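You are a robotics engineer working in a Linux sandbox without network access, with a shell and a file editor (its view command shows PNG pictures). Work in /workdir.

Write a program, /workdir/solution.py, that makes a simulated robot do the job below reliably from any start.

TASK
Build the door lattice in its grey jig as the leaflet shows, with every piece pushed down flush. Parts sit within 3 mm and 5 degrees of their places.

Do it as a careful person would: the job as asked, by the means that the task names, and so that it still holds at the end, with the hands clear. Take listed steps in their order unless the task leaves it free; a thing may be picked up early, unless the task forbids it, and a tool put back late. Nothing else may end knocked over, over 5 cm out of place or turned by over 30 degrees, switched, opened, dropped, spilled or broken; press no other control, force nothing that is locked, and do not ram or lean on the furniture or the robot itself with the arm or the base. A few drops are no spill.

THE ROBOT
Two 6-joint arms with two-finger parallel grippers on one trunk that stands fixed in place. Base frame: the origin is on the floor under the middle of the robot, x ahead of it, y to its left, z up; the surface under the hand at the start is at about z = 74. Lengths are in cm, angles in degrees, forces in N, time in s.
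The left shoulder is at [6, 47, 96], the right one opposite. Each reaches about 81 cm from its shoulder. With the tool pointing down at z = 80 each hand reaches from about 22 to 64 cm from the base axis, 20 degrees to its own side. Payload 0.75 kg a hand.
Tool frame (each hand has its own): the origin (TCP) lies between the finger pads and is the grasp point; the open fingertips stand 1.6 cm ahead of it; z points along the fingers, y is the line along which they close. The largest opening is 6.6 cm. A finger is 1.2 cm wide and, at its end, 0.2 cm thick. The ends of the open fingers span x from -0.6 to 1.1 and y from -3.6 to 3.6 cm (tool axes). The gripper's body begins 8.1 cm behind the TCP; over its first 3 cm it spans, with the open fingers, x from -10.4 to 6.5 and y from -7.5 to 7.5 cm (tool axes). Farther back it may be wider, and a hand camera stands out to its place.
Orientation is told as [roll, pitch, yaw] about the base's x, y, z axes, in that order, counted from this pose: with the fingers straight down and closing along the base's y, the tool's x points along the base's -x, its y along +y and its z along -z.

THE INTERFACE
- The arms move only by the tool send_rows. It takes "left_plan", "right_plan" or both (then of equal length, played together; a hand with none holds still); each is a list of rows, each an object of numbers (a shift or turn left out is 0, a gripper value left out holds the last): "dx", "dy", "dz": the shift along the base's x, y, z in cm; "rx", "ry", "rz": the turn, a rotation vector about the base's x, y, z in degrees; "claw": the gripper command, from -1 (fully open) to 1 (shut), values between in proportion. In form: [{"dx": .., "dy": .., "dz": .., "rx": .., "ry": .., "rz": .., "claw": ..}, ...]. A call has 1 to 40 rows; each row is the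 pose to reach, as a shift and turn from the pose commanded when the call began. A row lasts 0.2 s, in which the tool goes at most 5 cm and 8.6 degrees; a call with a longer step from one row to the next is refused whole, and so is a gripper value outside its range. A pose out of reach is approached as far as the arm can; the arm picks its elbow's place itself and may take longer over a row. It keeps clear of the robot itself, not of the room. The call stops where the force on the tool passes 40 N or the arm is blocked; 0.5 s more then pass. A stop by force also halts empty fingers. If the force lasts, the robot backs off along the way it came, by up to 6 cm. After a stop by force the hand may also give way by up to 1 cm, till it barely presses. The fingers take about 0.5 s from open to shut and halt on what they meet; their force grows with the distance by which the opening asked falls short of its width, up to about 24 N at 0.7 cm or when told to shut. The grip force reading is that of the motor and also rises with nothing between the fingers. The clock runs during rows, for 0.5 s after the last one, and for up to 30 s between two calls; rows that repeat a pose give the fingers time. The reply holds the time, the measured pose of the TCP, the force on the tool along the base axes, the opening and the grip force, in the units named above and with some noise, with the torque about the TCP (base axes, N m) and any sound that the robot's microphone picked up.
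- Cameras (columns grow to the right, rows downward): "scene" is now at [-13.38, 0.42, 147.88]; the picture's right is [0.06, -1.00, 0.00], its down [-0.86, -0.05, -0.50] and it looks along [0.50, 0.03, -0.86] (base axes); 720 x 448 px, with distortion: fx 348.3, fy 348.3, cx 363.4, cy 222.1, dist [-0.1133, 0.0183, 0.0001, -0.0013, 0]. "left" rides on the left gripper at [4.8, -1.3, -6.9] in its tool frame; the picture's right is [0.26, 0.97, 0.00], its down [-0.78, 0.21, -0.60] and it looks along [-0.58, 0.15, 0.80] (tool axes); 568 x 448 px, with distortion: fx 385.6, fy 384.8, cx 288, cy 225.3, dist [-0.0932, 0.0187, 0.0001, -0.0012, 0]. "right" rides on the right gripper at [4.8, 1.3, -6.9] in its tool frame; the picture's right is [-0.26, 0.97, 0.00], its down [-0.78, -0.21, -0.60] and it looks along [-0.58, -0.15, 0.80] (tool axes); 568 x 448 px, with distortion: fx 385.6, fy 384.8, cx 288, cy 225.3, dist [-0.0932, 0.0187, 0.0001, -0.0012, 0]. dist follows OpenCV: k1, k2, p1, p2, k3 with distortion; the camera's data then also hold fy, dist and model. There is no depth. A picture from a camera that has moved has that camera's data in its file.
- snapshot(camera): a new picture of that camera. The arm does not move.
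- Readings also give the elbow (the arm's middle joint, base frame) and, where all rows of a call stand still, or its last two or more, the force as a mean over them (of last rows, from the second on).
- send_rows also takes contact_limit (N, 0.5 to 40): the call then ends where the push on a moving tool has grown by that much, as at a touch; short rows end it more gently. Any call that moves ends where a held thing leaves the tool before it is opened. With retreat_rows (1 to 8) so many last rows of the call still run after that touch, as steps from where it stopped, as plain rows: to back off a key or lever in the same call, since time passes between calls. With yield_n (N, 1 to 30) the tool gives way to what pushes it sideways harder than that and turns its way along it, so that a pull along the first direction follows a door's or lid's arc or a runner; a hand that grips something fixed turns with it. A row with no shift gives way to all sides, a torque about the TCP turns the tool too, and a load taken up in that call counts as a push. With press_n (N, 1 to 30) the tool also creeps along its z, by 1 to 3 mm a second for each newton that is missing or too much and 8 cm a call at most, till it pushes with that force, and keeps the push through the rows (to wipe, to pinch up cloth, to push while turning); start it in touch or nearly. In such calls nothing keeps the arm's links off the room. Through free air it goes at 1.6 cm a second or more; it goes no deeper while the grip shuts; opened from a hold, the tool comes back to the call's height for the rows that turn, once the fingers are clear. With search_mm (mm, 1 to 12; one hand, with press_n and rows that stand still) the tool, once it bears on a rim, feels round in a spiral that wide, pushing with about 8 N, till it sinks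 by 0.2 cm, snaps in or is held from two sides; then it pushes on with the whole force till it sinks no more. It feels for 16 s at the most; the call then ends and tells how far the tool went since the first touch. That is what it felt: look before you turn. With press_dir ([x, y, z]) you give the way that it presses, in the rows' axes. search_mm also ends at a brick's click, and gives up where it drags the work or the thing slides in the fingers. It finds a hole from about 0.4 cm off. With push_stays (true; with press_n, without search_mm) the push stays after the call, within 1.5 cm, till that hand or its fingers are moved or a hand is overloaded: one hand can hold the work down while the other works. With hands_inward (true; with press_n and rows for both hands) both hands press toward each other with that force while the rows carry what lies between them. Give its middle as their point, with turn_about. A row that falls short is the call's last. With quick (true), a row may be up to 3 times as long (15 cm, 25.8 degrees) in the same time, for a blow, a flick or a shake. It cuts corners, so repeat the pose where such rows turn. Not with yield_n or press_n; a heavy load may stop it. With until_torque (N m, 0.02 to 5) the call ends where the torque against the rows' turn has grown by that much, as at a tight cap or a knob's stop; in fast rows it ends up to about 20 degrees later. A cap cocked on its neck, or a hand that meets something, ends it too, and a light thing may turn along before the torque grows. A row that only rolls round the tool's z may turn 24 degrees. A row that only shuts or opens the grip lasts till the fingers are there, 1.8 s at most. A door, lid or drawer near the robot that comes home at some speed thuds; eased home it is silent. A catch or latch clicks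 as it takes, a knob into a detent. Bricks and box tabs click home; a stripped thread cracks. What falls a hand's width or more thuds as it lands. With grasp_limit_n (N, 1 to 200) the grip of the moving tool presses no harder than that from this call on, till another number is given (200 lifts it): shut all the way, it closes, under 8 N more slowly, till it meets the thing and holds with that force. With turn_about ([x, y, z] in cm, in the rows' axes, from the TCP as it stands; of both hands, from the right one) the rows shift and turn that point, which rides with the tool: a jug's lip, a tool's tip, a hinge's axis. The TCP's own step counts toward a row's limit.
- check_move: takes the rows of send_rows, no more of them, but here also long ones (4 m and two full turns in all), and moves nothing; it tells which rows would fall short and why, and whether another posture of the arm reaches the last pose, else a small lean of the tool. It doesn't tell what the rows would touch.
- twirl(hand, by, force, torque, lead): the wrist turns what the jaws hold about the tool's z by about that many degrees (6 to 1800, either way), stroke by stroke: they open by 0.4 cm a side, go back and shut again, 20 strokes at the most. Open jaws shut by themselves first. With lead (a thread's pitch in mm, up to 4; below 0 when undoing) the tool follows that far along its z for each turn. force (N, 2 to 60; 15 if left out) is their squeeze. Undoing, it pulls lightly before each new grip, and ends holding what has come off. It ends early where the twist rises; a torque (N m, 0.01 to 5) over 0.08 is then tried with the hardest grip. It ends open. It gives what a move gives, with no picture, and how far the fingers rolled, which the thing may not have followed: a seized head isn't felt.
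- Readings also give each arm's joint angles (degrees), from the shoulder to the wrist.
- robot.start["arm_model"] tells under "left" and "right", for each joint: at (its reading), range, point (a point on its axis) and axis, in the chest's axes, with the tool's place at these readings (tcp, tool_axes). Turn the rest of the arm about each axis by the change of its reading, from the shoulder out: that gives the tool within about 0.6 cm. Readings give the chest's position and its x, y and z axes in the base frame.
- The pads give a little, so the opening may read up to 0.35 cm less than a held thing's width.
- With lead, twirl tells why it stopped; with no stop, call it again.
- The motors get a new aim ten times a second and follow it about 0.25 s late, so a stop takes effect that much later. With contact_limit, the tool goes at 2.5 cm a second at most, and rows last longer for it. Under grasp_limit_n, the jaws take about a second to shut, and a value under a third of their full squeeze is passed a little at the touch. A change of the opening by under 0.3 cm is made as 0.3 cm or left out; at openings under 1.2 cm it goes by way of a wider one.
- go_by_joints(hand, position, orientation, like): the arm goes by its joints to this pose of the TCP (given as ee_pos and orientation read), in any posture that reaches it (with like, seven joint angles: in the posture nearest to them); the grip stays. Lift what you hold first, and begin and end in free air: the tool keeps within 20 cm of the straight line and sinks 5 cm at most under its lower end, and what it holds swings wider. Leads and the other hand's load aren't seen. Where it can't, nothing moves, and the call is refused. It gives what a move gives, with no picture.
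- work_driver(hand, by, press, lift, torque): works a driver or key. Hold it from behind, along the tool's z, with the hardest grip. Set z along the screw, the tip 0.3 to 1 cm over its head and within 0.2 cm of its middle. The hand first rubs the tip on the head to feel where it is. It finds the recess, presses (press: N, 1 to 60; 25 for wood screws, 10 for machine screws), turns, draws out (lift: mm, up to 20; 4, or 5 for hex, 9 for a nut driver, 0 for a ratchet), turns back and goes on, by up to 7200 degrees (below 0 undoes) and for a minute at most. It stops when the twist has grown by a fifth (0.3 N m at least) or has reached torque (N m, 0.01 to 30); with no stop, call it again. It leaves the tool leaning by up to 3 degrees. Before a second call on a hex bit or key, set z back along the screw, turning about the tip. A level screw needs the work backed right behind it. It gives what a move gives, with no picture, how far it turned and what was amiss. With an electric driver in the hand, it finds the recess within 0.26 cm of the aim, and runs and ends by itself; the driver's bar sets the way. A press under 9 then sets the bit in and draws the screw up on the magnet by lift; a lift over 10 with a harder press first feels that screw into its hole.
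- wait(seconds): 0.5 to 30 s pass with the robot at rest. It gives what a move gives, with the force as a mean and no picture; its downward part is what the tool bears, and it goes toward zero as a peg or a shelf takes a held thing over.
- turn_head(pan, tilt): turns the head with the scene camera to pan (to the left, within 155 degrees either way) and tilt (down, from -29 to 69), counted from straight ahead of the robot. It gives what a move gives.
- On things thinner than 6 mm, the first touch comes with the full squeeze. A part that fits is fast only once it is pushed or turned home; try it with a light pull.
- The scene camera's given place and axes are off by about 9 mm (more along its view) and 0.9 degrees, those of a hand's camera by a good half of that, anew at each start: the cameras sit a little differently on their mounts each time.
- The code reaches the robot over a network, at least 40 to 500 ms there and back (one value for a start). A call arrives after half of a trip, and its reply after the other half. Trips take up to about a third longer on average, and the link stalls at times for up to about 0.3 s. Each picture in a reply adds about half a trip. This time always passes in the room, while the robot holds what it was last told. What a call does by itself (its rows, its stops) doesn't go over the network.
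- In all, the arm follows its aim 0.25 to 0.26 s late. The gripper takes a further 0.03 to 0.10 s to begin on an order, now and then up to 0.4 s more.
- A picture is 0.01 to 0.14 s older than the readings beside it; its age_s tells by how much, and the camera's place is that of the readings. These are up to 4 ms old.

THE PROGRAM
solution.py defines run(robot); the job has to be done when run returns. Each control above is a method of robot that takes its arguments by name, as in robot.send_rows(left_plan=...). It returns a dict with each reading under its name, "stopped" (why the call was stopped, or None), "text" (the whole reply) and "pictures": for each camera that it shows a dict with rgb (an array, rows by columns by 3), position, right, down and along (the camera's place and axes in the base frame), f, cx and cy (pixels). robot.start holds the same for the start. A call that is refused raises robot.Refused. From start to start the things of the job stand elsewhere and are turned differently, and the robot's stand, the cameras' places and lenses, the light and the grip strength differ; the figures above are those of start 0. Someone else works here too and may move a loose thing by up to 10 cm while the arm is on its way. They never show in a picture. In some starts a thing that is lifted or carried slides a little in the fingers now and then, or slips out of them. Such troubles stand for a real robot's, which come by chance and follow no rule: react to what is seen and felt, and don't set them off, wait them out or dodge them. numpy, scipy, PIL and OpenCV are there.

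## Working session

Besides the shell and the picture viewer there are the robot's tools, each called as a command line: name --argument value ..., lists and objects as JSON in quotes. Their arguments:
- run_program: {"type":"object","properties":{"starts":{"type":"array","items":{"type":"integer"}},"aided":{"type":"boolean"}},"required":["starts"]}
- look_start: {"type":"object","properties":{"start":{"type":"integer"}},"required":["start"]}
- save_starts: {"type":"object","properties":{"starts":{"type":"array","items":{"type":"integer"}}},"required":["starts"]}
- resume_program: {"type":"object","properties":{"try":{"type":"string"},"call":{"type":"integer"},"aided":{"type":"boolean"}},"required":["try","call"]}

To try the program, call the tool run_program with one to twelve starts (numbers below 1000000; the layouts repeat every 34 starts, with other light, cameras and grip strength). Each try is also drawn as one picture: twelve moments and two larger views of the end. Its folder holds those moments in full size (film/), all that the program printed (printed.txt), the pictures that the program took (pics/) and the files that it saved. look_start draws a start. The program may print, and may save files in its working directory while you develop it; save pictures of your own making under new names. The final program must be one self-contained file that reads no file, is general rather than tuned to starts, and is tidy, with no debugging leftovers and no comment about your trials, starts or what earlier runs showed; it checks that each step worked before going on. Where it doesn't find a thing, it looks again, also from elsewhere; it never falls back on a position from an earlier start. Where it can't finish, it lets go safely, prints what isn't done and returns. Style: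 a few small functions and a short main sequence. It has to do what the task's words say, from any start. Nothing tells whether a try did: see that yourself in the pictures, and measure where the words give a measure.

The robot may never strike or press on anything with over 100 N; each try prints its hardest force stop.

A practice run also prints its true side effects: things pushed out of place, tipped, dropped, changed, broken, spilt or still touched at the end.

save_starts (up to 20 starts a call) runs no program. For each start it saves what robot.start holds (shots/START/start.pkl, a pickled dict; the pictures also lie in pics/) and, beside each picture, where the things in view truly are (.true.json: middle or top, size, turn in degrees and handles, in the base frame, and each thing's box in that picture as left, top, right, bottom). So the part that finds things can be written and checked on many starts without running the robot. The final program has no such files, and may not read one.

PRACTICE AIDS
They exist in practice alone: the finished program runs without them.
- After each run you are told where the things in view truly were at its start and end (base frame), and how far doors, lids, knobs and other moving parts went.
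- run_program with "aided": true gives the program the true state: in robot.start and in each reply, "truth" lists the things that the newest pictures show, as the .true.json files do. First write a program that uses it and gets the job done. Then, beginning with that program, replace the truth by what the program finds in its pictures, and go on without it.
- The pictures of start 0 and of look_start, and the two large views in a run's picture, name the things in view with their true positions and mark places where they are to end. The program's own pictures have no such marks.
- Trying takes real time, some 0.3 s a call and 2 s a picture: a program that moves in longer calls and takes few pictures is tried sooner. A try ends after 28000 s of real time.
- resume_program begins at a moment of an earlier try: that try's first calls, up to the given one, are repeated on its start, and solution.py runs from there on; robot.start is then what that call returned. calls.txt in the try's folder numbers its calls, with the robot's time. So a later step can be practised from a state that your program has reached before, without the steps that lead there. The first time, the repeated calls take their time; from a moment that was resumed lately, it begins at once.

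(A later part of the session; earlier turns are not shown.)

```bash
cd /workdir; cat src/70_moves.py
```

```text
# ------------------------------------------------------------------------------------ handling a piece

PADS = pose(*TIP - (0, 0, 0.5))
SLIDE = np.array([0.3, 0.05, 0.3, 0.2, 3, 0.2])
KEEP_OFF = Shape('robot', [box(-2.3, 2.3, -3, 3, -3, 3)])


def locate_slid(views, things, shape, pads):
    """The best fit of a held shape, and its score. A slide must fit clearly better; more so one into the hand."""
    def doubt(slide):
        return min(0.35 * norm(slide), 0.12) + 0.3 * max(-slide[2] - 0.15, 0)

    fits = [locate(views, things, shape, [pads], SLIDE * k) for k in (1, 3)]
    fits.append(fit_shape(views, things, shape, pads, SLIDE, (3, 2, 2)))
    return max(((at, share - doubt((inv(pads) @ at)[:3, 3])) for at, share in fits), key=lambda fit: fit[1])


class Grip:
    """A piece in a hand, on its way to the goal of a leg."""

    def __init__(self, bench, piece, leg):
        self.bench, self.piece, self.arm, self.hold = bench, piece, leg.arm, leg.hold
        self.turn, self.goal, self.held = leg.turn, leg.goal, inv(leg.hold.tool)
        self.place, self.push, self.aim_off = {}, dict(ahead=0, left=0, down=0), np.zeros(3)
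        self.worked_in = False

    def backed(self, tool, by):
        """A pose of the tool, drawn back from the side on which it holds the piece."""
        return pose(*by * (tool @ self.held @ self.hold.side)[:3, 2]) @ tool

    def thread(self, grasp):
        """Leads a finger into the lap, as the hand's camera shows it, on the slant of its back; gives the grasp."""
        arm, piece = self.arm, self.piece
        arm.rest()
        view = arm.snapshot()
        at, share = locate([view], self.bench.things(piece), piece.shape, [piece.at], piece.spread(0.2, 0.12, 0.12))
        print('    thread', piece.name, round(share, 2), six(inv(piece.at) @ at), six(at))  # DEBUG
        keep(piece.name, [view], self.bench.things(piece) + [(piece.shape, at)])  # DEBUG
        outward = (grasp @ self.held)[:3, 0]
        if share > 0.55:
            grasp = pose(*outward * (outward @ (at - piece.at)[:3, 3])) @ grasp
        entry = pose(*0.05 * outward) @ grasp
        arm.settle(self.backed(entry, 1.1), (0.25, 0.08, 0.2), tries=7)
        arm.move(self.backed(entry, 0.45), pose(*0.15 * outward) @ grasp, pace=0.15)
        print('      threaded', six(inv(arm.tool()) @ grasp), arm.opening)  # DEBUG
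        return grasp

    def close(self, source):
        """Closes the fingers on the piece."""
        arm, hold = self.arm, self.hold
        grasp = source @ self.turn @ hold.tool
        arm.move(arm.above(4), self.backed(grasp, max(CARRY_LEVEL + 1 - source[2, 3], 4)), self.backed(grasp, 2),
                 opening=hold.span + hold.gap)
        arm.settle(self.backed(grasp, 1.3), 0.2)
        if hold.is_tight:
            grasp = self.thread(grasp)
        else:
            arm.move(grasp, pace=0.2)
        arm.grip(0, rows=5, grasp_limit_n=200)
        self.held = pose(*six(inv(arm.tool()) @ grasp) * [1, 0, 1, 0, 1, 0]) @ self.held
        print('      gripped', arm.opening, six(inv(arm.tool()) @ grasp))  # DEBUG
        self.check()

    def lift(self):
        """Lifts the piece clear of what it lies on; where it may bind, the other hand holds the lattice down."""
        arm, piece, helper = self.arm, self.piece, self.bench.other(self.arm)
        self.follow()
        binds = self.worked_in or piece.may_bind()
        piece.fumbled |= binds
        if binds and hold_down(helper, arm, piece):
            arm.move(raised(arm.tool(), max(CARRY_LEVEL - piece.at[2, 3], 1.5)), pace=0.3)
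            helper.move(helper.tool() @ pose(z=-6), pace=0.7)
            self.bench.park(helper)
        elif piece.at[2, 3] < CARRY_LEVEL - 1:
            arm.move(raised(arm.tool(), 1), pace=0.3)
        self.worked_in = False
        self.follow()

    def holds_it(self):
        return -0.3 < self.arm.opening - self.hold.span < 0.15

    def check(self):
        if not self.holds_it():
            raise Trouble(f'{self.piece.name} is not in the fingers')

    def bring(self):
        """Carries the piece above its goal; gives whether the hand can set it there."""
        self.lift()
        arm, above = self.arm, raised(self.goal, CARRY_LEVEL - self.goal[2, 3]) @ inv(self.held)
        extra = 0 if norm(change(arm.tool(), above)[:2]) < 1.5 else 3 if self.piece.is_bar else 1
        rise = max(CARRY_LEVEL + extra - (arm.tool() @ self.held)[2, 3], 0)
        arm.move(raised(arm.tool(), rise), raised(above, extra), above)
        return (self.sight() or not self.piece.is_bar) and self.reaches()

    def reaches(self, dip=0.0):
        """Whether the hand, as it now holds the piece, could set it at its goal with the far end dipped so much."""
        tool = raised(self.goal @ askew(self.piece, tilt=-dip), 0.8) @ inv(self.held)
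        return room(self.arm, pose(*0.25 * self.arm.inward(tool)) @ tool) > -0.5

    def sight(self):
        """Sees with both cameras how the piece lies in the fingers, between which it may slide and pivot."""
        bench, piece, watcher = self.bench, self.piece, self.bench.other(self.arm)
        self.check()
        hidden_along = (pose(rz=12 * watcher.sign * self.hold.in_lap) @ self.goal)[:3, 0]
        bench.watch(watcher, self.goal[:3, 3] + (0, 0, 1.5), 33, hidden_along if piece.kind == 'strip' else None)
        self.follow()
        views = [bench.look(arm, piece) for arm in (watcher, self.arm)]
        self.check()
        pads, between = views[1].at @ inv(self.arm.camera) @ PADS, inv(PADS) @ self.held
        at, share = locate_slid(views, bench.things(piece), piece.shape.moved(between), pads)
        seen = share > (0.44 if piece.is_bar else 0.33)
        print('    sight', piece.name, round(share, 2), six(inv(pads) @ at), six(at @ between))  # DEBUG
        keep(piece.name, views, bench.things(piece) + [(piece.shape, at @ between)])  # DEBUG
        if seen:
            self.held = inv(self.arm.tool()) @ at @ between
            self.follow()
        return seen

    def follow(self):
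        self.piece.at = self.arm.tool() @ self.held

    def tool(self):
        side = self.hold.side
        return pose(*self.aim_off) @ self.goal @ side @ askew(self.piece, **self.place) @ inv(self.held @ side)

    def is_last(self):
        return norm((self.goal - self.piece.place)[:3, 3]) < 0.01

    def miss(self):
        """The pose of the piece, as six numbers, seen from its goal."""
        return six(inv(self.goal) @ self.arm.tool() @ self.held)

    def is_astride(self):
        """Whether it holds the piece on the lattice, so near to its place that it need not be lifted."""
        limits = (0.7, 0.7, 2.2, 20, 10, 3) if self.piece.is_bar else (0.5, 0.5, 2.2, 12, 14, 6)
        return not self.piece.is_lower_bar and self.is_last() and (np.abs(self.miss()) < limits).all()

    def height(self):
        """How far the piece stands above its goal, at the fingers."""
        spot = inv(self.held) @ pose(*TIP)
        return (self.arm.tool() @ self.held @ spot - self.goal @ spot)[2, 3]

    def force(self):
        return self.goal[:3, :3] @ [self.push['ahead'], self.push['left'], -self.push['down']]

    def hover(self, **place):
        self.place, self.push, self.aim_off = place, dict(ahead=0, left=0, down=0), np.zeros(3)
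        self.aim_off = self.arm.settle(self.tool(), 0.15) * (1, 1, 0)

    def go(self, pace=0.15, **steps):
        """Steers the piece through places near its goal, and with pushes (N); gives its height."""
        way, forces = [], []
        for values in np.broadcast(*steps.values(), [0]):
            start, force = self.tool(), self.force()
            for name, value in zip(steps, values):
                (self.push if name in self.push else self.place)[name] = value
            rows = self.arm.path(start, self.tool(), pace, 1 + norm(self.force() - force) / 3)
            way += rows
            forces += list(np.linspace(force, self.force(), len(rows) + 1)[1:])
        self.arm.send(self.arm.led(way, forces))
        print('      go', *[f'{k}={np.array(v).round(2)}' for k, v in steps.items()], '->', six(inv(self.goal) @ self.arm.tool() @ self.held), round(self.height(), 2))  # DEBUG
        return self.height()

    def alight(self, up):
        """Lowers the piece to the mouth of its joints; if it lands beside it, it hops and comes down anew."""
        for hops in range(4):
            self.go(up=[2.3, up] if hops else min(self.height(), up), pace=0.1)
            stray = self.miss()[:2] - (self.place['along'] / 2, 0)
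            if norm(stray) < 0.17 or self.height() < 1.15:
                break
            self.aim_off -= 0.5 * self.goal[:3, :2] @ stray

    def work_down(self, level, press):
        """Pushes the piece down to a level; where it sticks, it is rubbed to and fro ever harder."""
        size, strokes = 0, np.array([[1, -1, 0, 0, 0], [0, 0, 1, -1, 0]])
        for _ in range(5):
            before = self.height()
            if before < level:
                break
            if self.go(up=max(before - 0.15, -0.1), down=press) > level and size:
                rub = min(0.5 * (size + 1), 2.2) * strokes
                self.go(along=0.2 * strokes[0], aside=0.2 * strokes[1], ahead=rub[0], left=rub[1], pace=0.1)
            size += self.height() > before - 0.1

    def centre(self):
        """Slides a bar sideways, with as much push as it takes, till it stands over the laps below."""
        for _ in range(7):
            if abs(self.miss()[1]) < 0.12:
                break
            self.go(up=self.height() - 0.15, down=3, left=self.push['left'] - 1.3 * np.sign(self.miss()[1]))
        self.ease()

    def push_in(self):
        """Pushes a bar halfway home while the fingers still keep it from rolling."""
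        for press in (3, 7, 12, 17, 22):
            if self.go(up=self.height() - 0.2, down=press) < 0.85:
                break
        self.ease()

    def ease(self):
        self.go(up=self.height() - 0.1, ahead=0, left=0, down=0)

    def loosen(self):
        self.arm.grip(self.hold.span + 0.22)

    def shake_down(self):
        """Pushes the loose bar from side to side between the fingers, so that it drops where it fits."""
        self.go(up=0.3 - carry(self.goal @ inv(self.held), TIP)[2] + 0.48 * abs(self.hold.tool[2, 0]),
                aside=[0, 0.4, -0.4, 0.35, -0.35, 0], swing=[0, 0, 0, 0.2, 0.2, 0], pace=0.18)

    def let_go(self):
        self.arm.grip(self.hold.span + (0.2 if self.hold.is_tight else 0.5))
        self.arm.move(self.backed(self.arm.tool(), 2.5), pace=0.4)


def set_down(grip):
    grip.bring()
    grip.hover(up=0.4)
    grip.go(up=-0.15, pace=0.1)
    grip.piece.at = grip.goal


def seat_lower_bar(grip):
    """The left end drops in first; the bar is pushed home against it, and the other end follows."""
    left = np.sign(grip.goal[1, 0])
    grip.hover(along=-0.25 * left, up=1.2)
    grip.loosen()
    grip.shake_down()
    grip.arm.grip(0, rows=5, grasp_limit_n=5)
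    grip.go(along=[0.4 * left, 0.1 * left])
    grip.loosen()
    grip.shake_down()


def seat_far_bar(grip):
    """Held by one end, the bar feels for the far pocket first, then for the near one."""
    grip.hover(along=0.3, up=1.5, tilt=-0.2)
    grip.go(up=1.4, swing=[0, 0.7, -0.7, 0.4, 0], tilt=[-0.9, -1.0, -1.2, -1.4, -1.4], pace=0.05)
    grip.go(along=-0.35, up=1.3, tilt=-1.3)
    for _ in range(4):
        if grip.go(up=0.3, tilt=-0.3, aside=[0, 0.6, -0.6, 0], swing=[0, -0.6, 0.6, 0]) < 0.25:
            break


def seat_upper_bar(grip):
    """The laps feel for those of the lower bars. To try anew the bar is barely lifted, as these may cling to it."""
    grip.hover(up=min(grip.height() + 0.3, 1.9))
    grip.work_down(1.35, press=3)
    grip.centre()


def seat_in_cell(grip):
    """The piece is rubbed till it sinks into the mouth of its joints; held aslant, it dips its far end in first."""
    slant = min(grip.hold.lean / 20, 1) * grip.hold.by_end
    dip = next((slant * dip for dip in (0.3, 0.2, 0.1) if grip.reaches(slant * dip + 0.2)), 0)
    grip.hover(along=0.1 * slant, up=np.clip(grip.height() + 0.6, 1.3, 2.0 + dip), tilt=-dip)
    grip.alight(1.15 + dip)
    grip.go(along=0, up=1.05, pace=0.1)
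    grip.work_down(1.3, press=2)
    grip.ease()


def insert(grip):
    """Brings a piece into its joints; gives whether it may be let go there.

    An upper strip that reaches into its cell is rather let go than lifted, as the lower one may cling to it."""
    piece = grip.piece
    for _ in range(3):
        clings = piece.is_upper_strip and piece.may_bind()
        if clings and grip.worked_in and piece.misfit()[1].min() < 0.9:
            break
        if not (grip.is_astride() and grip.reaches() or not clings and grip.bring()):
            break
        if piece.is_lower_bar:
            (seat_far_bar if grip.hold.in_lap else seat_lower_bar)(grip)
            piece.at = grip.goal
            return True
        grip.worked_in = True
        (seat_upper_bar if piece.is_bar else seat_in_cell)(grip)
        grip.sight()
        if piece.has_entered() and not piece.may_topple():
            if piece.is_bar:
                grip.push_in()
            return True
    return grip.is_astride() and (piece.is_bar or piece.has_entered() or clings and grip.worked_in)


def put_aside(grip):
    """Sets a piece that has shifted in the fingers down on the mat, to be taken anew; level, if the hand can."""
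    def awkward(goal):
        return effort(grip.arm, goal @ inv(grip.held))

    grip.lift()
    grip.arm.recover()
    grip.bench.park(grip.bench.other(grip.arm))
    goals = stopovers(grip.bench, grip.piece, grip.hold.roll, range(0, 360, 45))
    if min(map(awkward, goals)) == np.inf:
        goals = [goal @ grip.hold.tool @ grip.held for goal in goals]
    grip.goal = min(goals, key=awkward)
    set_down(grip)


def hand_over(giver):
    """The other hand takes a fallen piece from its next side, a quarter turn nearer to upright; gives its grip."""
    bench, piece = giver.bench, giver.piece
    giver.bring()
    busy = piece.at @ pose(carry(inv(giver.held), TIP)[0])
    leg = cheapest(piece, onward_legs(bench, [bench.other(giver.arm)], piece, next_roll(giver.hold.roll), piece.at,
                                      [(KEEP_OFF, busy)]))
    if not leg:
        raise Trouble(f'the other hand does not reach {piece.name}')
    taker = Grip(bench, piece, leg)
    try:
        taker.close(piece.at)
    except Trouble:
        taker.let_go()
        raise
    giver.let_go()
    bench.park(giver.arm)
    return taker


def carry_piece(bench, piece):
    """Takes a piece one leg nearer to its place."""
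    roll, others = piece.roll(), bench.things(piece)
    meeting = roll and cheapest(piece, meeting_legs(bench, piece, roll))
    leg = meeting or cheapest(piece, onward_legs(bench, bench.arms, piece, roll, piece.untwisted(), others))
    if not leg:
        return shove(bench, piece)
    if not bench.confirm(piece, leg.arm) or piece.roll() != roll:
        return
    grip, placed = Grip(bench, piece, leg), False
    try:
        grip.close(piece.untwisted())
        checkpoint(piece.name + ' held', bench, grip)  # DEBUG
        if meeting:
            grip = hand_over(grip)
        if not grip.is_last():
            set_down(grip)
        elif insert(grip):
            placed = True
        else:
            put_aside(grip)
    except Trouble:
        grip.follow()
        if not grip.holds_it() or piece.may_bind():
            raise
        put_aside(grip)
    grip.let_go()
    if placed:
        bench.inspect(piece)


# ------------------------------------------------------------------------------------ pushing flush

def pointers(arms, spot, yaws, best_yaw=0):
    """The arms and tool poses that press on a spot with the lowest edge of the fingertips, the most upright first."""
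    ways = []
    for arm in arms:
        for lean in (0, 10, 15, 20, 25, 30, 35, 40, 44):
            for yaw in yaws:
                tool = hand_pose(spot, yaw, lean) @ pose(x=-0.48 * (lean > 0))
                least = min(room(arm, tool), room(arm, raised(tool, 2)))
                if least > 1.5:
                    ways.append((lean / 10 + 8 / least + abs((yaw - best_yaw + 90) % 180 - 90) / 200, arm, tool))
    return [way[1:] for way in sorted(ways, key=lambda way: way[0])]


def shoves(piece):
    """Spots behind the ends of a piece, each with a way along the jig's walls that leads out to the free mat."""
    middle, half = piece.at[:3, 3], piece.thickness() / 2
    for end in sorted(carry(piece.at, piece.ends), key=lambda end: -end[0]):
        back = pose(*end, rz=np.clip(90 * np.round(heading(end - middle) / 90), -90, 90))
        ahead = -back[:3, 0]
        out = 18 - 6 * ahead[0] - (2 * middle - end) @ ahead if np.abs(middle[:2]).max() > 13 else 0
        ups, asides = np.linspace(0.1 - half, half - 0.15, 3), (0, 0.5, -0.5, 0.9, -0.9)
        for length, up, aside in product((max(out, 5), 4), ups, asides):
            yield carry(back, (0.7 + half, aside, up)), length * ahead


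def shove_paths(bench, piece):
    """Arms, and ways for their fingertips, that would meet the piece from behind and nothing else."""
    itself, others = [(piece.shape, piece.at)], bench.things(piece)
    for spot, way in shoves(piece):
        for arm, tool in pointers(bench.arms, spot, range(-90, 91, 30), heading(way) + 90)[:50]:
            steps = [pose(*share * way) @ tool for share in np.linspace(0, 1, int(norm(way)) + 2)]
            if (not clashes(itself, tool, 0) and any(clashes(itself, step, 0, -0.12) for step in steps[1:4]) and
                    all(room(arm, step) > 0 and not clashes(others, step, 0, 0.2) for step in steps)):
                yield arm, tool, way


def shove(bench, piece):
    """Where the fingers cannot get round a piece, their tips shove it to a better spot."""
    arm, tool, way = next(islice(shove_paths(bench, piece), piece.tried.count('shove'), None), (None,) * 3)
    if arm is None:
        raise Trouble(f'no hand reaches {piece.name}')
    piece.tried.append('shove')
    print(piece.name, arm.side, 'drag', carry(tool, TIP), way, six(tool @ DOWN)[3:], 0)  # DEBUG
    bench.park(bench.other(arm))
    arm.move(arm.above(4), raised(tool, 6), raised(tool, 3), opening=0)
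    arm.settle(raised(tool, 2.3), 0.12)
    arm.move(raised(tool, 0.9), pace=0.2)
    print('      dragging', change(raised(tool, 0.9), arm.tool()))  # DEBUG
    if change(tool, arm.tool())[2] > 1.3:
        raise Trouble(f'the fingers do not get behind {piece.name}')
    arm.move(tool, pace=0.2)
    arm.send(arm.led(arm.path(tool, pose(*way) @ tool, 0.4)), contact_limit=20)
    print('      dragged', change(pose(*way) @ tool, arm.tool()))  # DEBUG
    arm.move(pose(*-0.5 * unit(way)) @ raised(arm.tool(), 3), pace=0.5)
    piece.at, piece.lost = pose(*way - unit(way)) @ piece.at, True


def press(arm, tool, opening, height, forces):
    """Comes down with the fingertips on a piece of some height, and pushes ever harder toward a pose."""
    arm.move(arm.above(4), raised(tool, 3.3), opening=opening)
    arm.settle(raised(tool, height + 0.5), 0.12)
    for force in forces:
        way = arm.path(arm.tool(), raised(tool, max(height - 0.2, 0)), 0.15, 4)
        pushed = np.linalg.lstsq(arm.levers(way[-1]), arm.strain / SOFTNESS, rcond=None)[0]
        arm.send(arm.led(way, np.linspace(pushed, (0, 0, -force), len(way))))
        *stray, height = change(tool, arm.tool())[:3]
        print('      press', force, (arm.tool() - tool)[:3, 3])  # DEBUG
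        if force > 15 and height < 0.08 or force > 5 and norm(stray) > 0.35:
            break


def hold_down(helper, arm, piece):
    """Bears on a lower bar, as near to the middle as the other hand leaves room; gives whether it does."""
    busy = arm.body() + [(PALM, raised(arm.tool(), 3)), (piece.shape, piece.at)]
    points = np.linspace(*np.r_[PALM.edges, FINGER_SHADE.edges].transpose(1, 0, 2), 9).reshape(-1, 3)
    for x, y in sorted(product((-INNER, INNER, -OUTER), (1.5, 5, 8)), key=norm):
        for _, tool in pointers([helper], (x, y * helper.sign, FLOOR + HEIGHT), range(-90, 91, 15)):
            if not any(inside(busy, carry(raised(tool, up), points), 1.8).any() for up in (0, 3.3)):
                print('   hold down', helper.side, x, y, six(tool @ DOWN)[3:])  # DEBUG
                press(helper, tool, 0, 0.1, (2, 9, 22))
                return True
    print('   hold down: no room')  # DEBUG
    return False


def line_up(bench):
    """Nudges the lower bars to the left ends of their pockets, so that their laps stand in line."""
    bench.park(bench.arms[0])
    for bar in bench.pieces[:4]:
        for arm, tool in pointers(bench.arms[1:], (bar.place[0, 3], -12.7, 0.3), (0, 15, 30))[:1]:
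            if not clashes(bench.things()[len(BENCH):], tool, 0):
                arm.move(arm.above(3), raised(tool, 3), opening=0)
                arm.settle(tool, 0.12)
                arm.move(pose(y=1.1) @ tool, pace=0.15)
                print('   nudged', arm.tip())  # DEBUG
                arm.move(tool, raised(tool, 3), pace=0.3)


def push(bench, piece, spot, most):
    """One push on a spot of the piece's top, or as near to it as a hand can reach."""
    both_tips = piece.is_ring and not spot.any()
    for share in (1,) if piece.is_ring else (1, 0.92, 0.85, 0.65, 0.45):
        top = share * spot + (0, 0, HEIGHT / 2)
        flush = carry(piece.place, top)
        for arm, tool in pointers(bench.arms, flush, (-45, 45) if both_tips else range(-90, 91, 15)):
            print('   push', piece.name, arm.side, top, six(tool @ DOWN)[3:], most)  # DEBUG
            bench.park(bench.other(arm))
            height = max(carry(piece.aligned(), top)[2] - flush[2], 0.1)
            press(arm, tool, 4.2 * both_tips, height, (2, 9, 16, most, most))
            return arm.move(raised(tool, 3), pace=0.5)


def push_spots(piece):
    """Where to push next, as the piece then sits: first in the middle, then where it is highest or sticks."""
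    def heights():
        return piece.misfit()[1]

    def highest(out):
        return out * unit(piece.ends[heights().argmax()])

    if np.ptp(heights()) < 0.4 and (heights().mean() < 0.95 or not piece.is_upper_bar):
        yield highest(0.8 if piece.is_lower_strip else 0)
    if not piece.is_upper_bar:
        yield from (highest(OUTER if piece.is_bar else 2.2) for _ in range(5))
    for _ in range(2 * piece.is_upper_bar):
        joint = highest(OUTER)
        yield from (joint, -joint, 0 * joint)
        for _ in range(4):
            before = heights().sum()
            yield highest(INNER)
            if heights().sum() > before - 0.08:
                break


def push_home(bench, piece):
    """Pushes, ever harder, and looks in turn; gives False if the piece does not give way."""
    for turn, spot in enumerate(push_spots(piece)):
        push(bench, piece, spot, min(26 + 2 * turn, 32))
        bench.inspect(piece)
        if piece.lost or piece.is_flush() or not piece.has_entered():
            return True
    return False
```

```bash
cd /workdir; for r in 066_start178 063_start174 066_start179 066_start180 066_start172; do echo == $r; python3 dev/k3.py $r 'bar 1' 16 200; done 2>&1 | head -120
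```

```text
== 066_start178
== 066_start178 bar 1
left (0, 0, 0, 0, 10) ->-19.,0. c18.4: M0 0.98(-0.5,17.5,-1.01 y-0 p0 r0) g1.1 S1 0.55(-19.0,0.1,3.01 y-90 p-0 r-0)
right (0, 11.3, 0.4, 90, 34) ->10.2,0. c14.2: M2 0.97(-19.1,0.1,-1.31 y-90 p-0 r-0) g0.85 S3 0.78(10.2,-0.3,2.75 y-90 p0 r3) M4 0.33(10.3,0.0,0.16 y90 p0 r-1) M5 0.34(10.3,0.0,0.13 y90 p0 r-3) M6 0.32
DRAG l 10.01 13.26 0.55 | -0. -5. -0. | -11.51 -42.97 -28.5  d-0.03 -0.02 0.11 d2.14 3.64 -0.09 M8 0.23(10.2,-4.3,0.94 y-90 p-3 r-61) k0.96 M9 0.83(11.1,-0.1,0.53 y87 p-0 r82)
DRAG r  10.75 -13.28 0.85 | -0. 5. -0. | 0. -44. 0. d0.01 -0.13 -0.03 !!STOP 142 stopped in row 11 (right hand): the force on the tool changed by as much as was asked; the commanded  T: right arm was 
DRAG l  5.26 13.31 0.86 | -0. -5. -0. | -9.16 -34.19 -29.05 d-0.14 0.03 -0.76 !!STOP 172 stopped in row 7 (left hand): the force on the tool changed by as much as was asked; the commanded po T:e left 
DRAG l  5.73 13.08 0.9 | -0. -5. -0. | -20.91 -36.22 -57.45 d-0.03 0.03 -0.14 d0.08 0.21 0.06 M14 0.43(7.9,-2.5,-0.16 y-74 p-1 r11) k0.99 M15 0.78(6.9,0.3,0.12 y-73 p-2 r-91)
left (90, -8.0, 0.0, 0, 44) ->-19.,0. c6.9: M16 0.83(6.9,0.3,0.13 y-73 p-2 r-91) g1.5 S17 0.6(-19.1,-0.3,2.96 y-90 p0 r-90)
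right (90, 1.5, 0.0, 0, 0) ->-19.,0. c1.9: M18 0.79(-19.0,-0.0,-1.35 y-90 p0 r-90) g0.0 T: is not in the fingers M19 0.0(-19.4,0.2,-1.00 y-90 p-0 r-0) k0.98 k0.99 M20 0.98(-25.9,-5.9,-1.49 y-90 p-0 r-
right (90, -1.5, 0.0, 0, 0) ->-19.,0. c2.0: M21 1.0(-25.9,-5.9,-1.53 y-90 p-0 r-91) g1.5 S22 0.78(-19.2,0.0,2.74 y-0 p0 r-46)
left (0, 6.7, 0.0, 180, 0) ->-19.,0. c19.6: g1.1 S23 0.56(-19.0,-0.1,2.88 y90 p-0 r-1)
right (0, 11.3, 0.4, 90, 38) ->10.2,0. c14.4: M24 0.96(-19.1,0.2,-1.31 y90 p0 r0) g0.85 S25 0.81(9.9,-0.2,2.11 y-89 p1 r3) M26 0.92(10.2,0.0,-0.13 y90 p0 r1)
== 063_start174
== 063_start174 bar 1
left (0, 0, 0, 180, 10) ->-19.,0. c18.5: M0 1.0(-0.5,17.5,-1.01 y-0 p0 r0) g1.11 S1 0.72(-19.3,-0.1,2.93 y90 p1 r-1)
right (0, 11.3, 0.4, 90, 34) ->10.2,0. c14.2: M2 1.0(-19.1,0.1,-1.31 y90 p-0 r0) g0.84 S3 0.77(10.5,-0.4,2.46 y-90 p0 r3) M4 0.68(10.1,0.0,0.43 y90 p-1 r0) M5 0.77(9.6,0.4,0.77 y91 p0 r1) M6 0.81(9.6,
right (0, 11.3, 0.4, 90, 38) ->10.2,0. c14.1: M7 0.78(9.6,0.4,0.77 y-89 p-0 r-1) g0.84 S8 0.77(10.4,-0.2,2.98 y-90 p1 r4) M9 0.95(10.2,-0.0,-0.12 y90 p-0 r0)
== 066_start179
== 066_start179 bar 1
left (0, 0, 0, 180, 10) ->-19.,0. c18.7: M0 0.99(-0.5,17.5,-1.01 y-0 p-0 r0) g1.12 S1 0.74(-19.1,0.1,2.97 y90 p-0 r-1)
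right (0, 11.3, 0.4, 90, 38) ->10.2,0. c14.5: M2 0.98(-19.0,-0.1,-1.31 y90 p0 r0) g0.84 S3 0.84(10.1,-0.2,2.46 y-90 p1 r2) M4 0.96(10.2,-0.0,-0.12 y-90 p0 r-1)
== 066_start180
== 066_start180 bar 1
left (0, 0, 0, 180, 10) ->-19.,0. c18.3: M0 1.0(-0.5,17.5,-1.00 y0 p0 r0) g1.12 S1 0.65(-19.2,-0.2,3.23 y90 p0 r-1)
right (0, 11.3, 0.4, 90, 34) ->10.2,0. c14.1: M2 0.98(-19.0,-0.0,-1.31 y90 p0 r0) g0.84 S3 0.74(10.7,-0.3,2.45 y-90 p0 r1) M4 0.96(10.2,0.0,-0.13 y90 p-0 r1)
== 066_start172
== 066_start172 bar 1
left (0, 0, 0, 0, 10) ->-19.,0. c18.7: M0 0.99(-0.5,17.5,-1.01 y-0 p0 r0) g1.1 S1 0.67(-19.2,-0.1,2.92 y-90 p-0 r-0)
right (0, 11.3, 0.4, 90, 38) ->10.2,0. c14.5: M2 0.95(-18.8,-0.2,-1.31 y-90 p-0 r-0) g0.85 S3 0.73(10.7,-0.3,2.41 y-90 p1 r0) M4 0.97(10.2,0.1,-0.14 y-90 p0 r-1)
```

```bash
cd /workdir; cat src/30_arm.py; cat src/80_main.py; grep -n "def askew" -A14 src/*.py
```

```text
# ------------------------------------------------------------------------------------ the arms

DOWN = np.diag([-1.0, 1.0, -1.0, 1.0])
UPPER_ARM, FOREARM, HAND = (5.955, 0, 30), 30.0, 19.98
FULL_OPENING = 6.6
ROW_KEYS = ('dx', 'dy', 'dz', 'rx', 'ry', 'rz')
MODEL_SPREAD = np.r_[[2.5] * 6, 0.03, 0.15, [0.5] * 2, [2.0] * 3, 0.15, 0.15, [0.08] * 3, [0.4] * 3]
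SOFTNESS = np.array([0.18, 0.18, 0.18, 0.87, 0.57, 2.0])
LOWEST_AIM, HIGHEST_AIM = [-174, -100, 13, -174, 4, -174], [174, 69.9, 176, 174, 125, 174]


def hand_pose(tip, yaw=0.0, lean=0.0, cross=0.0):
    """The tool with its fingertips at tip, turned by yaw, leaning ahead by lean and to its left by cross."""
    return pose(*tip, rz=yaw) @ pose(rx=cross) @ pose(ry=-lean) @ DOWN @ pose(*-TIP)


def links(q):
    """Elbow, wrist and tool, seen from the shoulder, for the six joint angles."""
    elbow = pose(rz=q[0]) @ pose(ry=q[1]) @ pose(*UPPER_ARM, ry=q[2])
    wrist = elbow @ pose(z=FOREARM, rz=q[3])
    return elbow, wrist, wrist @ pose(ry=q[4]) @ pose(z=HAND, rz=q[5])


def joint_angles(tool):
    """The joint angles for a tool pose seen from the shoulder; the arm is stretched if it is too far."""
    wrist = tool[:3, 3] - HAND * tool[:3, 2]
    upper, crank = norm(UPPER_ARM), np.arctan2(UPPER_ARM[0], UPPER_ARM[2])
    bend = np.arccos(np.clip((wrist @ wrist - upper ** 2 - FOREARM ** 2) / (2 * upper * FOREARM), -1, 1))
    tilt = np.arctan2(norm(wrist[:2]), wrist[2]) - np.arctan2(FOREARM * np.sin(bend), upper + FOREARM * np.cos(bend))
    waist, shoulder, elbow = heading(wrist), np.degrees(tilt - crank), np.degrees(bend + crank)
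    M = inv(pose(rz=waist) @ pose(ry=shoulder + elbow)) @ tool
    return np.array([waist, shoulder, elbow, heading(M[:2, 2]), np.degrees(np.arccos(np.clip(M[2, 2], -1, 1))),
                     heading((-M[2, 0], M[2, 1]))])


def sag(q, softness):
    """How far shoulder, elbow and wrist give under the arm's own weight."""
    elbow, wrist, tool = links(q)
    hand = tool[:3, 3] - 9 * tool[:3, 2]
    out = pose(rz=q[0])[:3, 0]
    weight = np.cross(hand - wrist[:3, 3], (0, 0, -0.07))
    loads = (0.14 * wrist[:3, 3] @ out - 8, 0.11 * (wrist - elbow)[:3, 3] @ out - 3.3,
             weight @ wrist[:3, 2], weight @ wrist[:3, 1])
    return np.r_[0, softness * loads, 0]


def droop_and_friction(q):
    """How far each joint hangs from its aim, and how much farther friction holds it back."""
    load = sag(q, np.ones(4))
    return ([0, 1.467, 0.615, 0.03, -0.05, -0.05] + load * [0, 0.166, 0.132, 0.87, 0.565, 0],
            [0.28, 0.83, 0.37, 0.12, 0.06, 0.23] + load * [0, 0.052, 0, 0, 0.2, 0])


def fingers(tool, opening, finger=FINGER_SHADE):
    return [(finger, tool @ pose(y=opening / 2)), (finger, tool @ pose(y=-opening / 2) @ np.diag([1, -1, 1, 1]))]


class Arm:
    """One arm. Its joint readings are off, so it learns from its camera where its hand truly is."""

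    def __init__(self, robot, side):
        self.robot, self.side, self.sign = robot, side, 1 if side == 'left' else -1
        start = robot.start
        self.shoulder = np.add(start['chest position'], start['arm_model'][side]['point'][1]).round()
        self.note(start)
        self.aim, self.strain, self.stopped = self.q.copy(), np.zeros(6), False
        self.highest = np.array(HIGHEST_AIM)
        self.given_camera = inv(self.read_tool(self.q)) @ View(start['pictures'][side]).read
        self.camera = self.given_camera
        self.jig, self.model, self.sightings = np.eye(4), np.zeros(len(MODEL_SPREAD)), []

    def note(self, reply):
        axes = Rotation.from_euler('xyz', reply[f'{self.side}_orientation'], degrees=True).as_matrix()
        self.q = joint_angles(frame(axes, reply[f'{self.side}_ee_pos'] - self.shoulder) @ DOWN)
        self.opening, self.posture = reply[f'{self.side}_grip_width'], list(reply[f'{self.side}_joint angles'])

    def read_tool(self, q):
        return pose(*self.shoulder) @ links(q)[2]

    def mount(self, model):
        """The shoulder in the jig's frame."""
        return inv(self.jig) @ pose(*self.shoulder + model[10:13], *model[13:15])

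    def tool(self, q=None, model=None):
        """Where the tool truly is, now or at other joint readings."""
        q, model = self.q if q is None else q, self.model if model is None else model
        return self.mount(model) @ links(q + model[:6] + sag(q, model[6:10]))[2] @ pose(*model[15:])

    def joints(self, tool):
        """The joint readings at which the tool truly has this pose."""
        q = joint_angles(inv(self.mount(self.model)) @ tool @ inv(pose(*self.model[15:]))) - self.model[:6]
        return q - sag(q, self.model[6:10])

    def tip(self):
        return carry(self.tool(), TIP)

    def learn(self, view):
        """Fits the arm's errors to all that its camera has seen, this view included."""
        def residuals(model):
            return np.concatenate([change(self.tool(q, model), tool) / ([0.03] * 3 + [0.08] * 3)
                                   for q, tool in self.sightings] + [model / MODEL_SPREAD])

        self.sightings.append((self.q, view.at @ inv(self.camera)))
        fit = least_squares(residuals, self.model, loss='soft_l1', f_scale=2, x_scale=MODEL_SPREAD, max_nfev=12)
        self.model = fit.x

    def snapshot(self):
        """A new picture of the hand's camera, placed where the arm believes it is."""
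        view = View(self.robot.snapshot(camera=self.side)['pictures'][self.side])
        view.at = self.tool() @ self.camera
        view.shades = fingers(self.tool(), self.opening)
        return view

    def order(self, control, **arguments):
        try:
            reply = getattr(self.robot, control)(**arguments)
        except self.robot.Refused as refusal:
            raise Trouble(f'the {self.side} arm refused: {refusal}')
        self.note(reply)
        return reply

    def send(self, aims, opening=None, **options):
        """Plays rows of joint aims and notes where the arm got to."""
        rows = [self.aim]
        for aim in np.clip(aims, LOWEST_AIM, self.highest):
            step = change(self.read_tool(rows[-1]), self.read_tool(aim))
            rows += list(np.linspace(rows[-1], aim, int(max(norm(step[:3]) / 4, norm(step[3:]) / 7.5)) + 2)[1:])
        for first in range(1, len(rows), 40):
            start, batch = self.read_tool(self.aim), rows[first:first + 40]
            plan = [dict(zip(ROW_KEYS, change(start, self.read_tool(q)).tolist())) for q in batch]
            if opening is not None:
                plan[0]['claw'] = float(np.clip(1 - 2 * opening / FULL_OPENING, -1, 1))
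            reply = self.order('send_rows', **{f'{self.side}_plan': plan}, **options)
            self.aim = batch[-1]
            if reply['stopped'] or 'out of reach' in reply['text']:
                self.aim, self.strain, self.stopped = self.q, np.zeros(6), True
                raise Trouble(f'the {self.side} arm was stopped')

    def jump(self, tool):
        """Goes by the joints through free air; after it the aim is known exactly."""
        q = self.joints(tool)
        goal = self.read_tool(q)
        angles = Rotation.from_matrix((goal @ DOWN)[:3, :3]).as_euler('xyz', degrees=True)
        self.order('go_by_joints', hand=self.side, position=goal[:3, 3].tolist(), orientation=angles.tolist(),
                   like=self.posture)
        self.aim, self.strain, self.stopped = q, np.zeros(6), False

    def recover(self):
        """After a stop, lifts the hand and makes sure of its aim again."""
        if self.stopped:
            self.move(self.above(7), pace=1)
            self.jump(self.tool())

    def inward(self, tool):
        return unit((self.mount(self.model) - tool)[:3, 3] * [1, 1, 0])

    def slack(self, q):
        """How many degrees the arm stays inside the range in which it moves well."""
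        return min(self.highest[1] + 0.1 - q[1], (q[2] - 18) / 2, 165 - q[2], 120 - abs(q[3]),
                   (q[4] - 12) / 2, 120 - q[4], 168 - abs(q[5]))

    def in_reach(self, tool):
        """The pose, drawn toward the shoulder as far as it must be."""
        inward = self.inward(tool)
        for _ in range(80):
            q = self.joints(tool)
            if q[1] < self.highest[1] + 0.3 and q[2] > 16:
                break
            tool = pose(*0.2 * inward) @ tool
        return tool

    def path(self, start, goal, pace, rows=1):
        """Joint readings along a straight way of the fingertips, at about pace cm a row; the wrist rolls as it can."""
        first, last = self.joints(start)[5], self.joints(goal)[5]
        start, goal = start @ pose(*TIP, rz=-first), goal @ pose(*TIP, rz=-last)
        step = change(start, goal)
        turn = norm(step[3:] + (last - first) * start[:3, 2])
        count = int(np.ceil(max(norm(step[:3]) / pace, turn / min(6, 4 * pace), rows)))
        return [self.joints(self.in_reach(changed(start, step * k) @ pose(rz=first + (last - first) * k) @ pose(*-TIP)))
                for k in np.arange(1, count + 1) / count]

    def led(self, way, forces=(0, 0, 0)):
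        """Aims that run ahead of the joint readings in a way by as much as friction holds each joint back.

        With forces (N), they run farther ahead, so that the fingertips come to push like that."""
        droop, friction = droop_and_friction(self.q)
        aims, last = [], self.q
        lead = np.clip((self.aim - self.strain + droop - last) / friction, -1, 1)
        for q, self.strain in zip(way, np.broadcast_to(forces, (len(way), 3)) @ self.levers(way[-1]).T * SOFTNESS):
            droop, friction = droop_and_friction(q)
            lead, last = np.clip(lead + (q - last) / 0.04, -1, 1), q
            aims.append(q + lead * friction - droop + self.strain)
        return aims

    def levers(self, q):
        """The torque on each joint for a force of 1 N at the fingertips, along each axis."""
        tips = [carry(self.tool(q + step), TIP) for step in np.r_[np.zeros((1, 6)), np.eye(6)] * np.degrees(0.001)]
        return 10 * (tips[1:] - tips[0])

    def move(self, *tools, pace=2.0, opening=None):
        """Moves through these poses, to within some millimetres."""
        way, start = [], self.tool()
        for tool in tools:
            way += self.path(start, tool, pace)
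            start = tool
        self.send(self.led(way), opening)

    def above(self, level):
        """The tool straight above where it is, with its fingertips at least at a level."""
        return raised(self.tool(), max(level - self.tip()[2], 0))

    def grip(self, opening, rows=3, **options):
        self.send([self.aim] * rows, opening, **options)

    def settle(self, tool, within, tries=4):
        """Comes down on a pose in free air, and sets the fingertips right to within so much along the tool's axes.

        Gives the shift by which the arm has to aim off for that."""
        shift = np.zeros(3)
        for _ in range(tries):
            self.move(pose(*shift) @ raised(tool, 0.3), pose(*shift) @ tool, pace=0.15)
            miss = self.tip() - carry(tool, TIP)
            print('      settle', miss)  # DEBUG
            if norm(miss @ tool[:3, :3] / within * [1, 1, 0.7]) < 1:
                break
            shift -= 0.5 * miss
        return shift

    def rest(self):
        """Takes the strain off the joints, so that they do not creep."""
        self.send([self.aim] * 2)

    def body(self):
        """The hand, as it hides things from the other cameras."""
        return fingers(self.tool(), self.opening) + [(PALM, self.tool())]


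# ------------------------------------------------------------------------------------ the job

ATTEMPTS = 12


def mend(bench, piece):
    """Pushes a piece down again if it has risen, and puts it back if it has gone; gives whether it had to."""
    print('RISEN', piece.name, piece.misfit())  # DEBUG
    bench.inspect(piece)
    for turn in range(3):
        if piece.lost:
            bench.find(piece)
        if piece.is_flush():
            return turn > 0
        if not (piece.has_entered() or bench.pins(piece)):
            install(bench, piece)
        elif not push_home(bench, piece):
            break
    return True


def look_over(bench, pieces):
    """Looks over pieces that were put in, and sees to those that no longer show flush; gives whether all were."""
    def shows_flush(piece):
        guesses = [piece.at, raised(piece.at, 0.45)]
        return bench.measure(piece, views, guesses, piece.spread(0.05, 0.05, 0.2), 0.55) and piece.is_flush(0.2)

    try:
        views = bench.views(bench.pieces[0], np.zeros(3), 38)
        doubtful = [piece for piece in pieces if not shows_flush(piece)]
        return sum(mend(bench, piece) for piece in doubtful) == 0
    except Trouble as trouble:
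        print(f'Looking over: {trouble}')
        bench.clear()
        return False


def install(bench, piece):
    """Does whatever the piece needs next, as the pictures show it, till it sits flush."""
    jammed = False
    for _ in range(ATTEMPTS):
        try:
            if piece.lost:
                bench.find(piece)
            if piece.is_flush(0.28 if jammed else 0.17):
                return
            if piece.has_entered() and not jammed:
                jammed = not push_home(bench, piece)
                continue
            if piece.fumbled and not piece.may_bind():
                look_over(bench, bench.pieces[:bench.pieces.index(piece)])
            if piece is bench.pieces[4]:
                line_up(bench)
            jammed = piece.fumbled = False
            carry_piece(bench, piece)
        except Trouble as trouble:
            print(f'{piece.name}: {trouble}')
            piece.lost = piece.fumbled = True
            bench.clear()
    raise Impasse(f'{piece.name} does not go in')


def build(bench):
    try:
        for piece in bench.pieces:
            install(bench, piece)
            checkpoint(piece.name + ' done', bench)  # DEBUG
        for _ in range(3):
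            if look_over(bench, bench.pieces):
                break
    finally:
        bench.clear()


def run(robot):
    bench = Bench(robot)
    try:
        bench.survey()
        build(bench)
    except (Trouble, Impasse) as trouble:
        print(f'Stopped: {trouble}.')
    left = [piece.name for piece in bench.pieces if piece.lost or not piece.is_flush(0.28)]
    print(f'Not flush in the jig: {", ".join(left)}.' if left else 'All pieces sit flush in the jig.')
src/50_holds.py:45:def askew(piece, along=0.0, aside=0.0, up=0.0, swing=0.0, tilt=0.0):
src/50_holds.py-46-    """A pose close to a place. Its far end may swing aside and tilt up by some more cm."""
src/50_holds.py-47-    end = pose(piece.length / 2)
src/50_holds.py-48-    pitch, yaw = np.degrees([tilt / piece.length, -swing / piece.length])
src/50_holds.py-49-    return pose(along, aside, up) @ end @ pose(ry=pitch, rz=yaw) @ inv(end)
src/50_holds.py-50-
src/50_holds.py-51-
src/50_holds.py-52-def room(arm, tool):
src/50_holds.py-53-    """How far inside its range the arm is at a pose; below zero if its hand is too near the bench or the robot."""
src/50_holds.py-54-    corners = carry(tool, HAND_CORNERS)
src/50_holds.py-55-    for (x, y, z), (ahead, _, _) in zip(corners, carry(arm.jig, corners)):
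src/50_holds.py-56-        ground = 0.7 if max(abs(x), abs(y)) < 15.5 else -0.2 if abs(x + 1) < 14.5 and y > -32 else TABLE + 0.5
src/50_holds.py-57-        if z < ground + 0.25 or z < 8 and ahead < DECK_EDGE - 0.6 * max(z, 0):
src/50_holds.py-58-            return -1
src/50_holds.py-59-    return arm.slack(arm.joints(tool))
```

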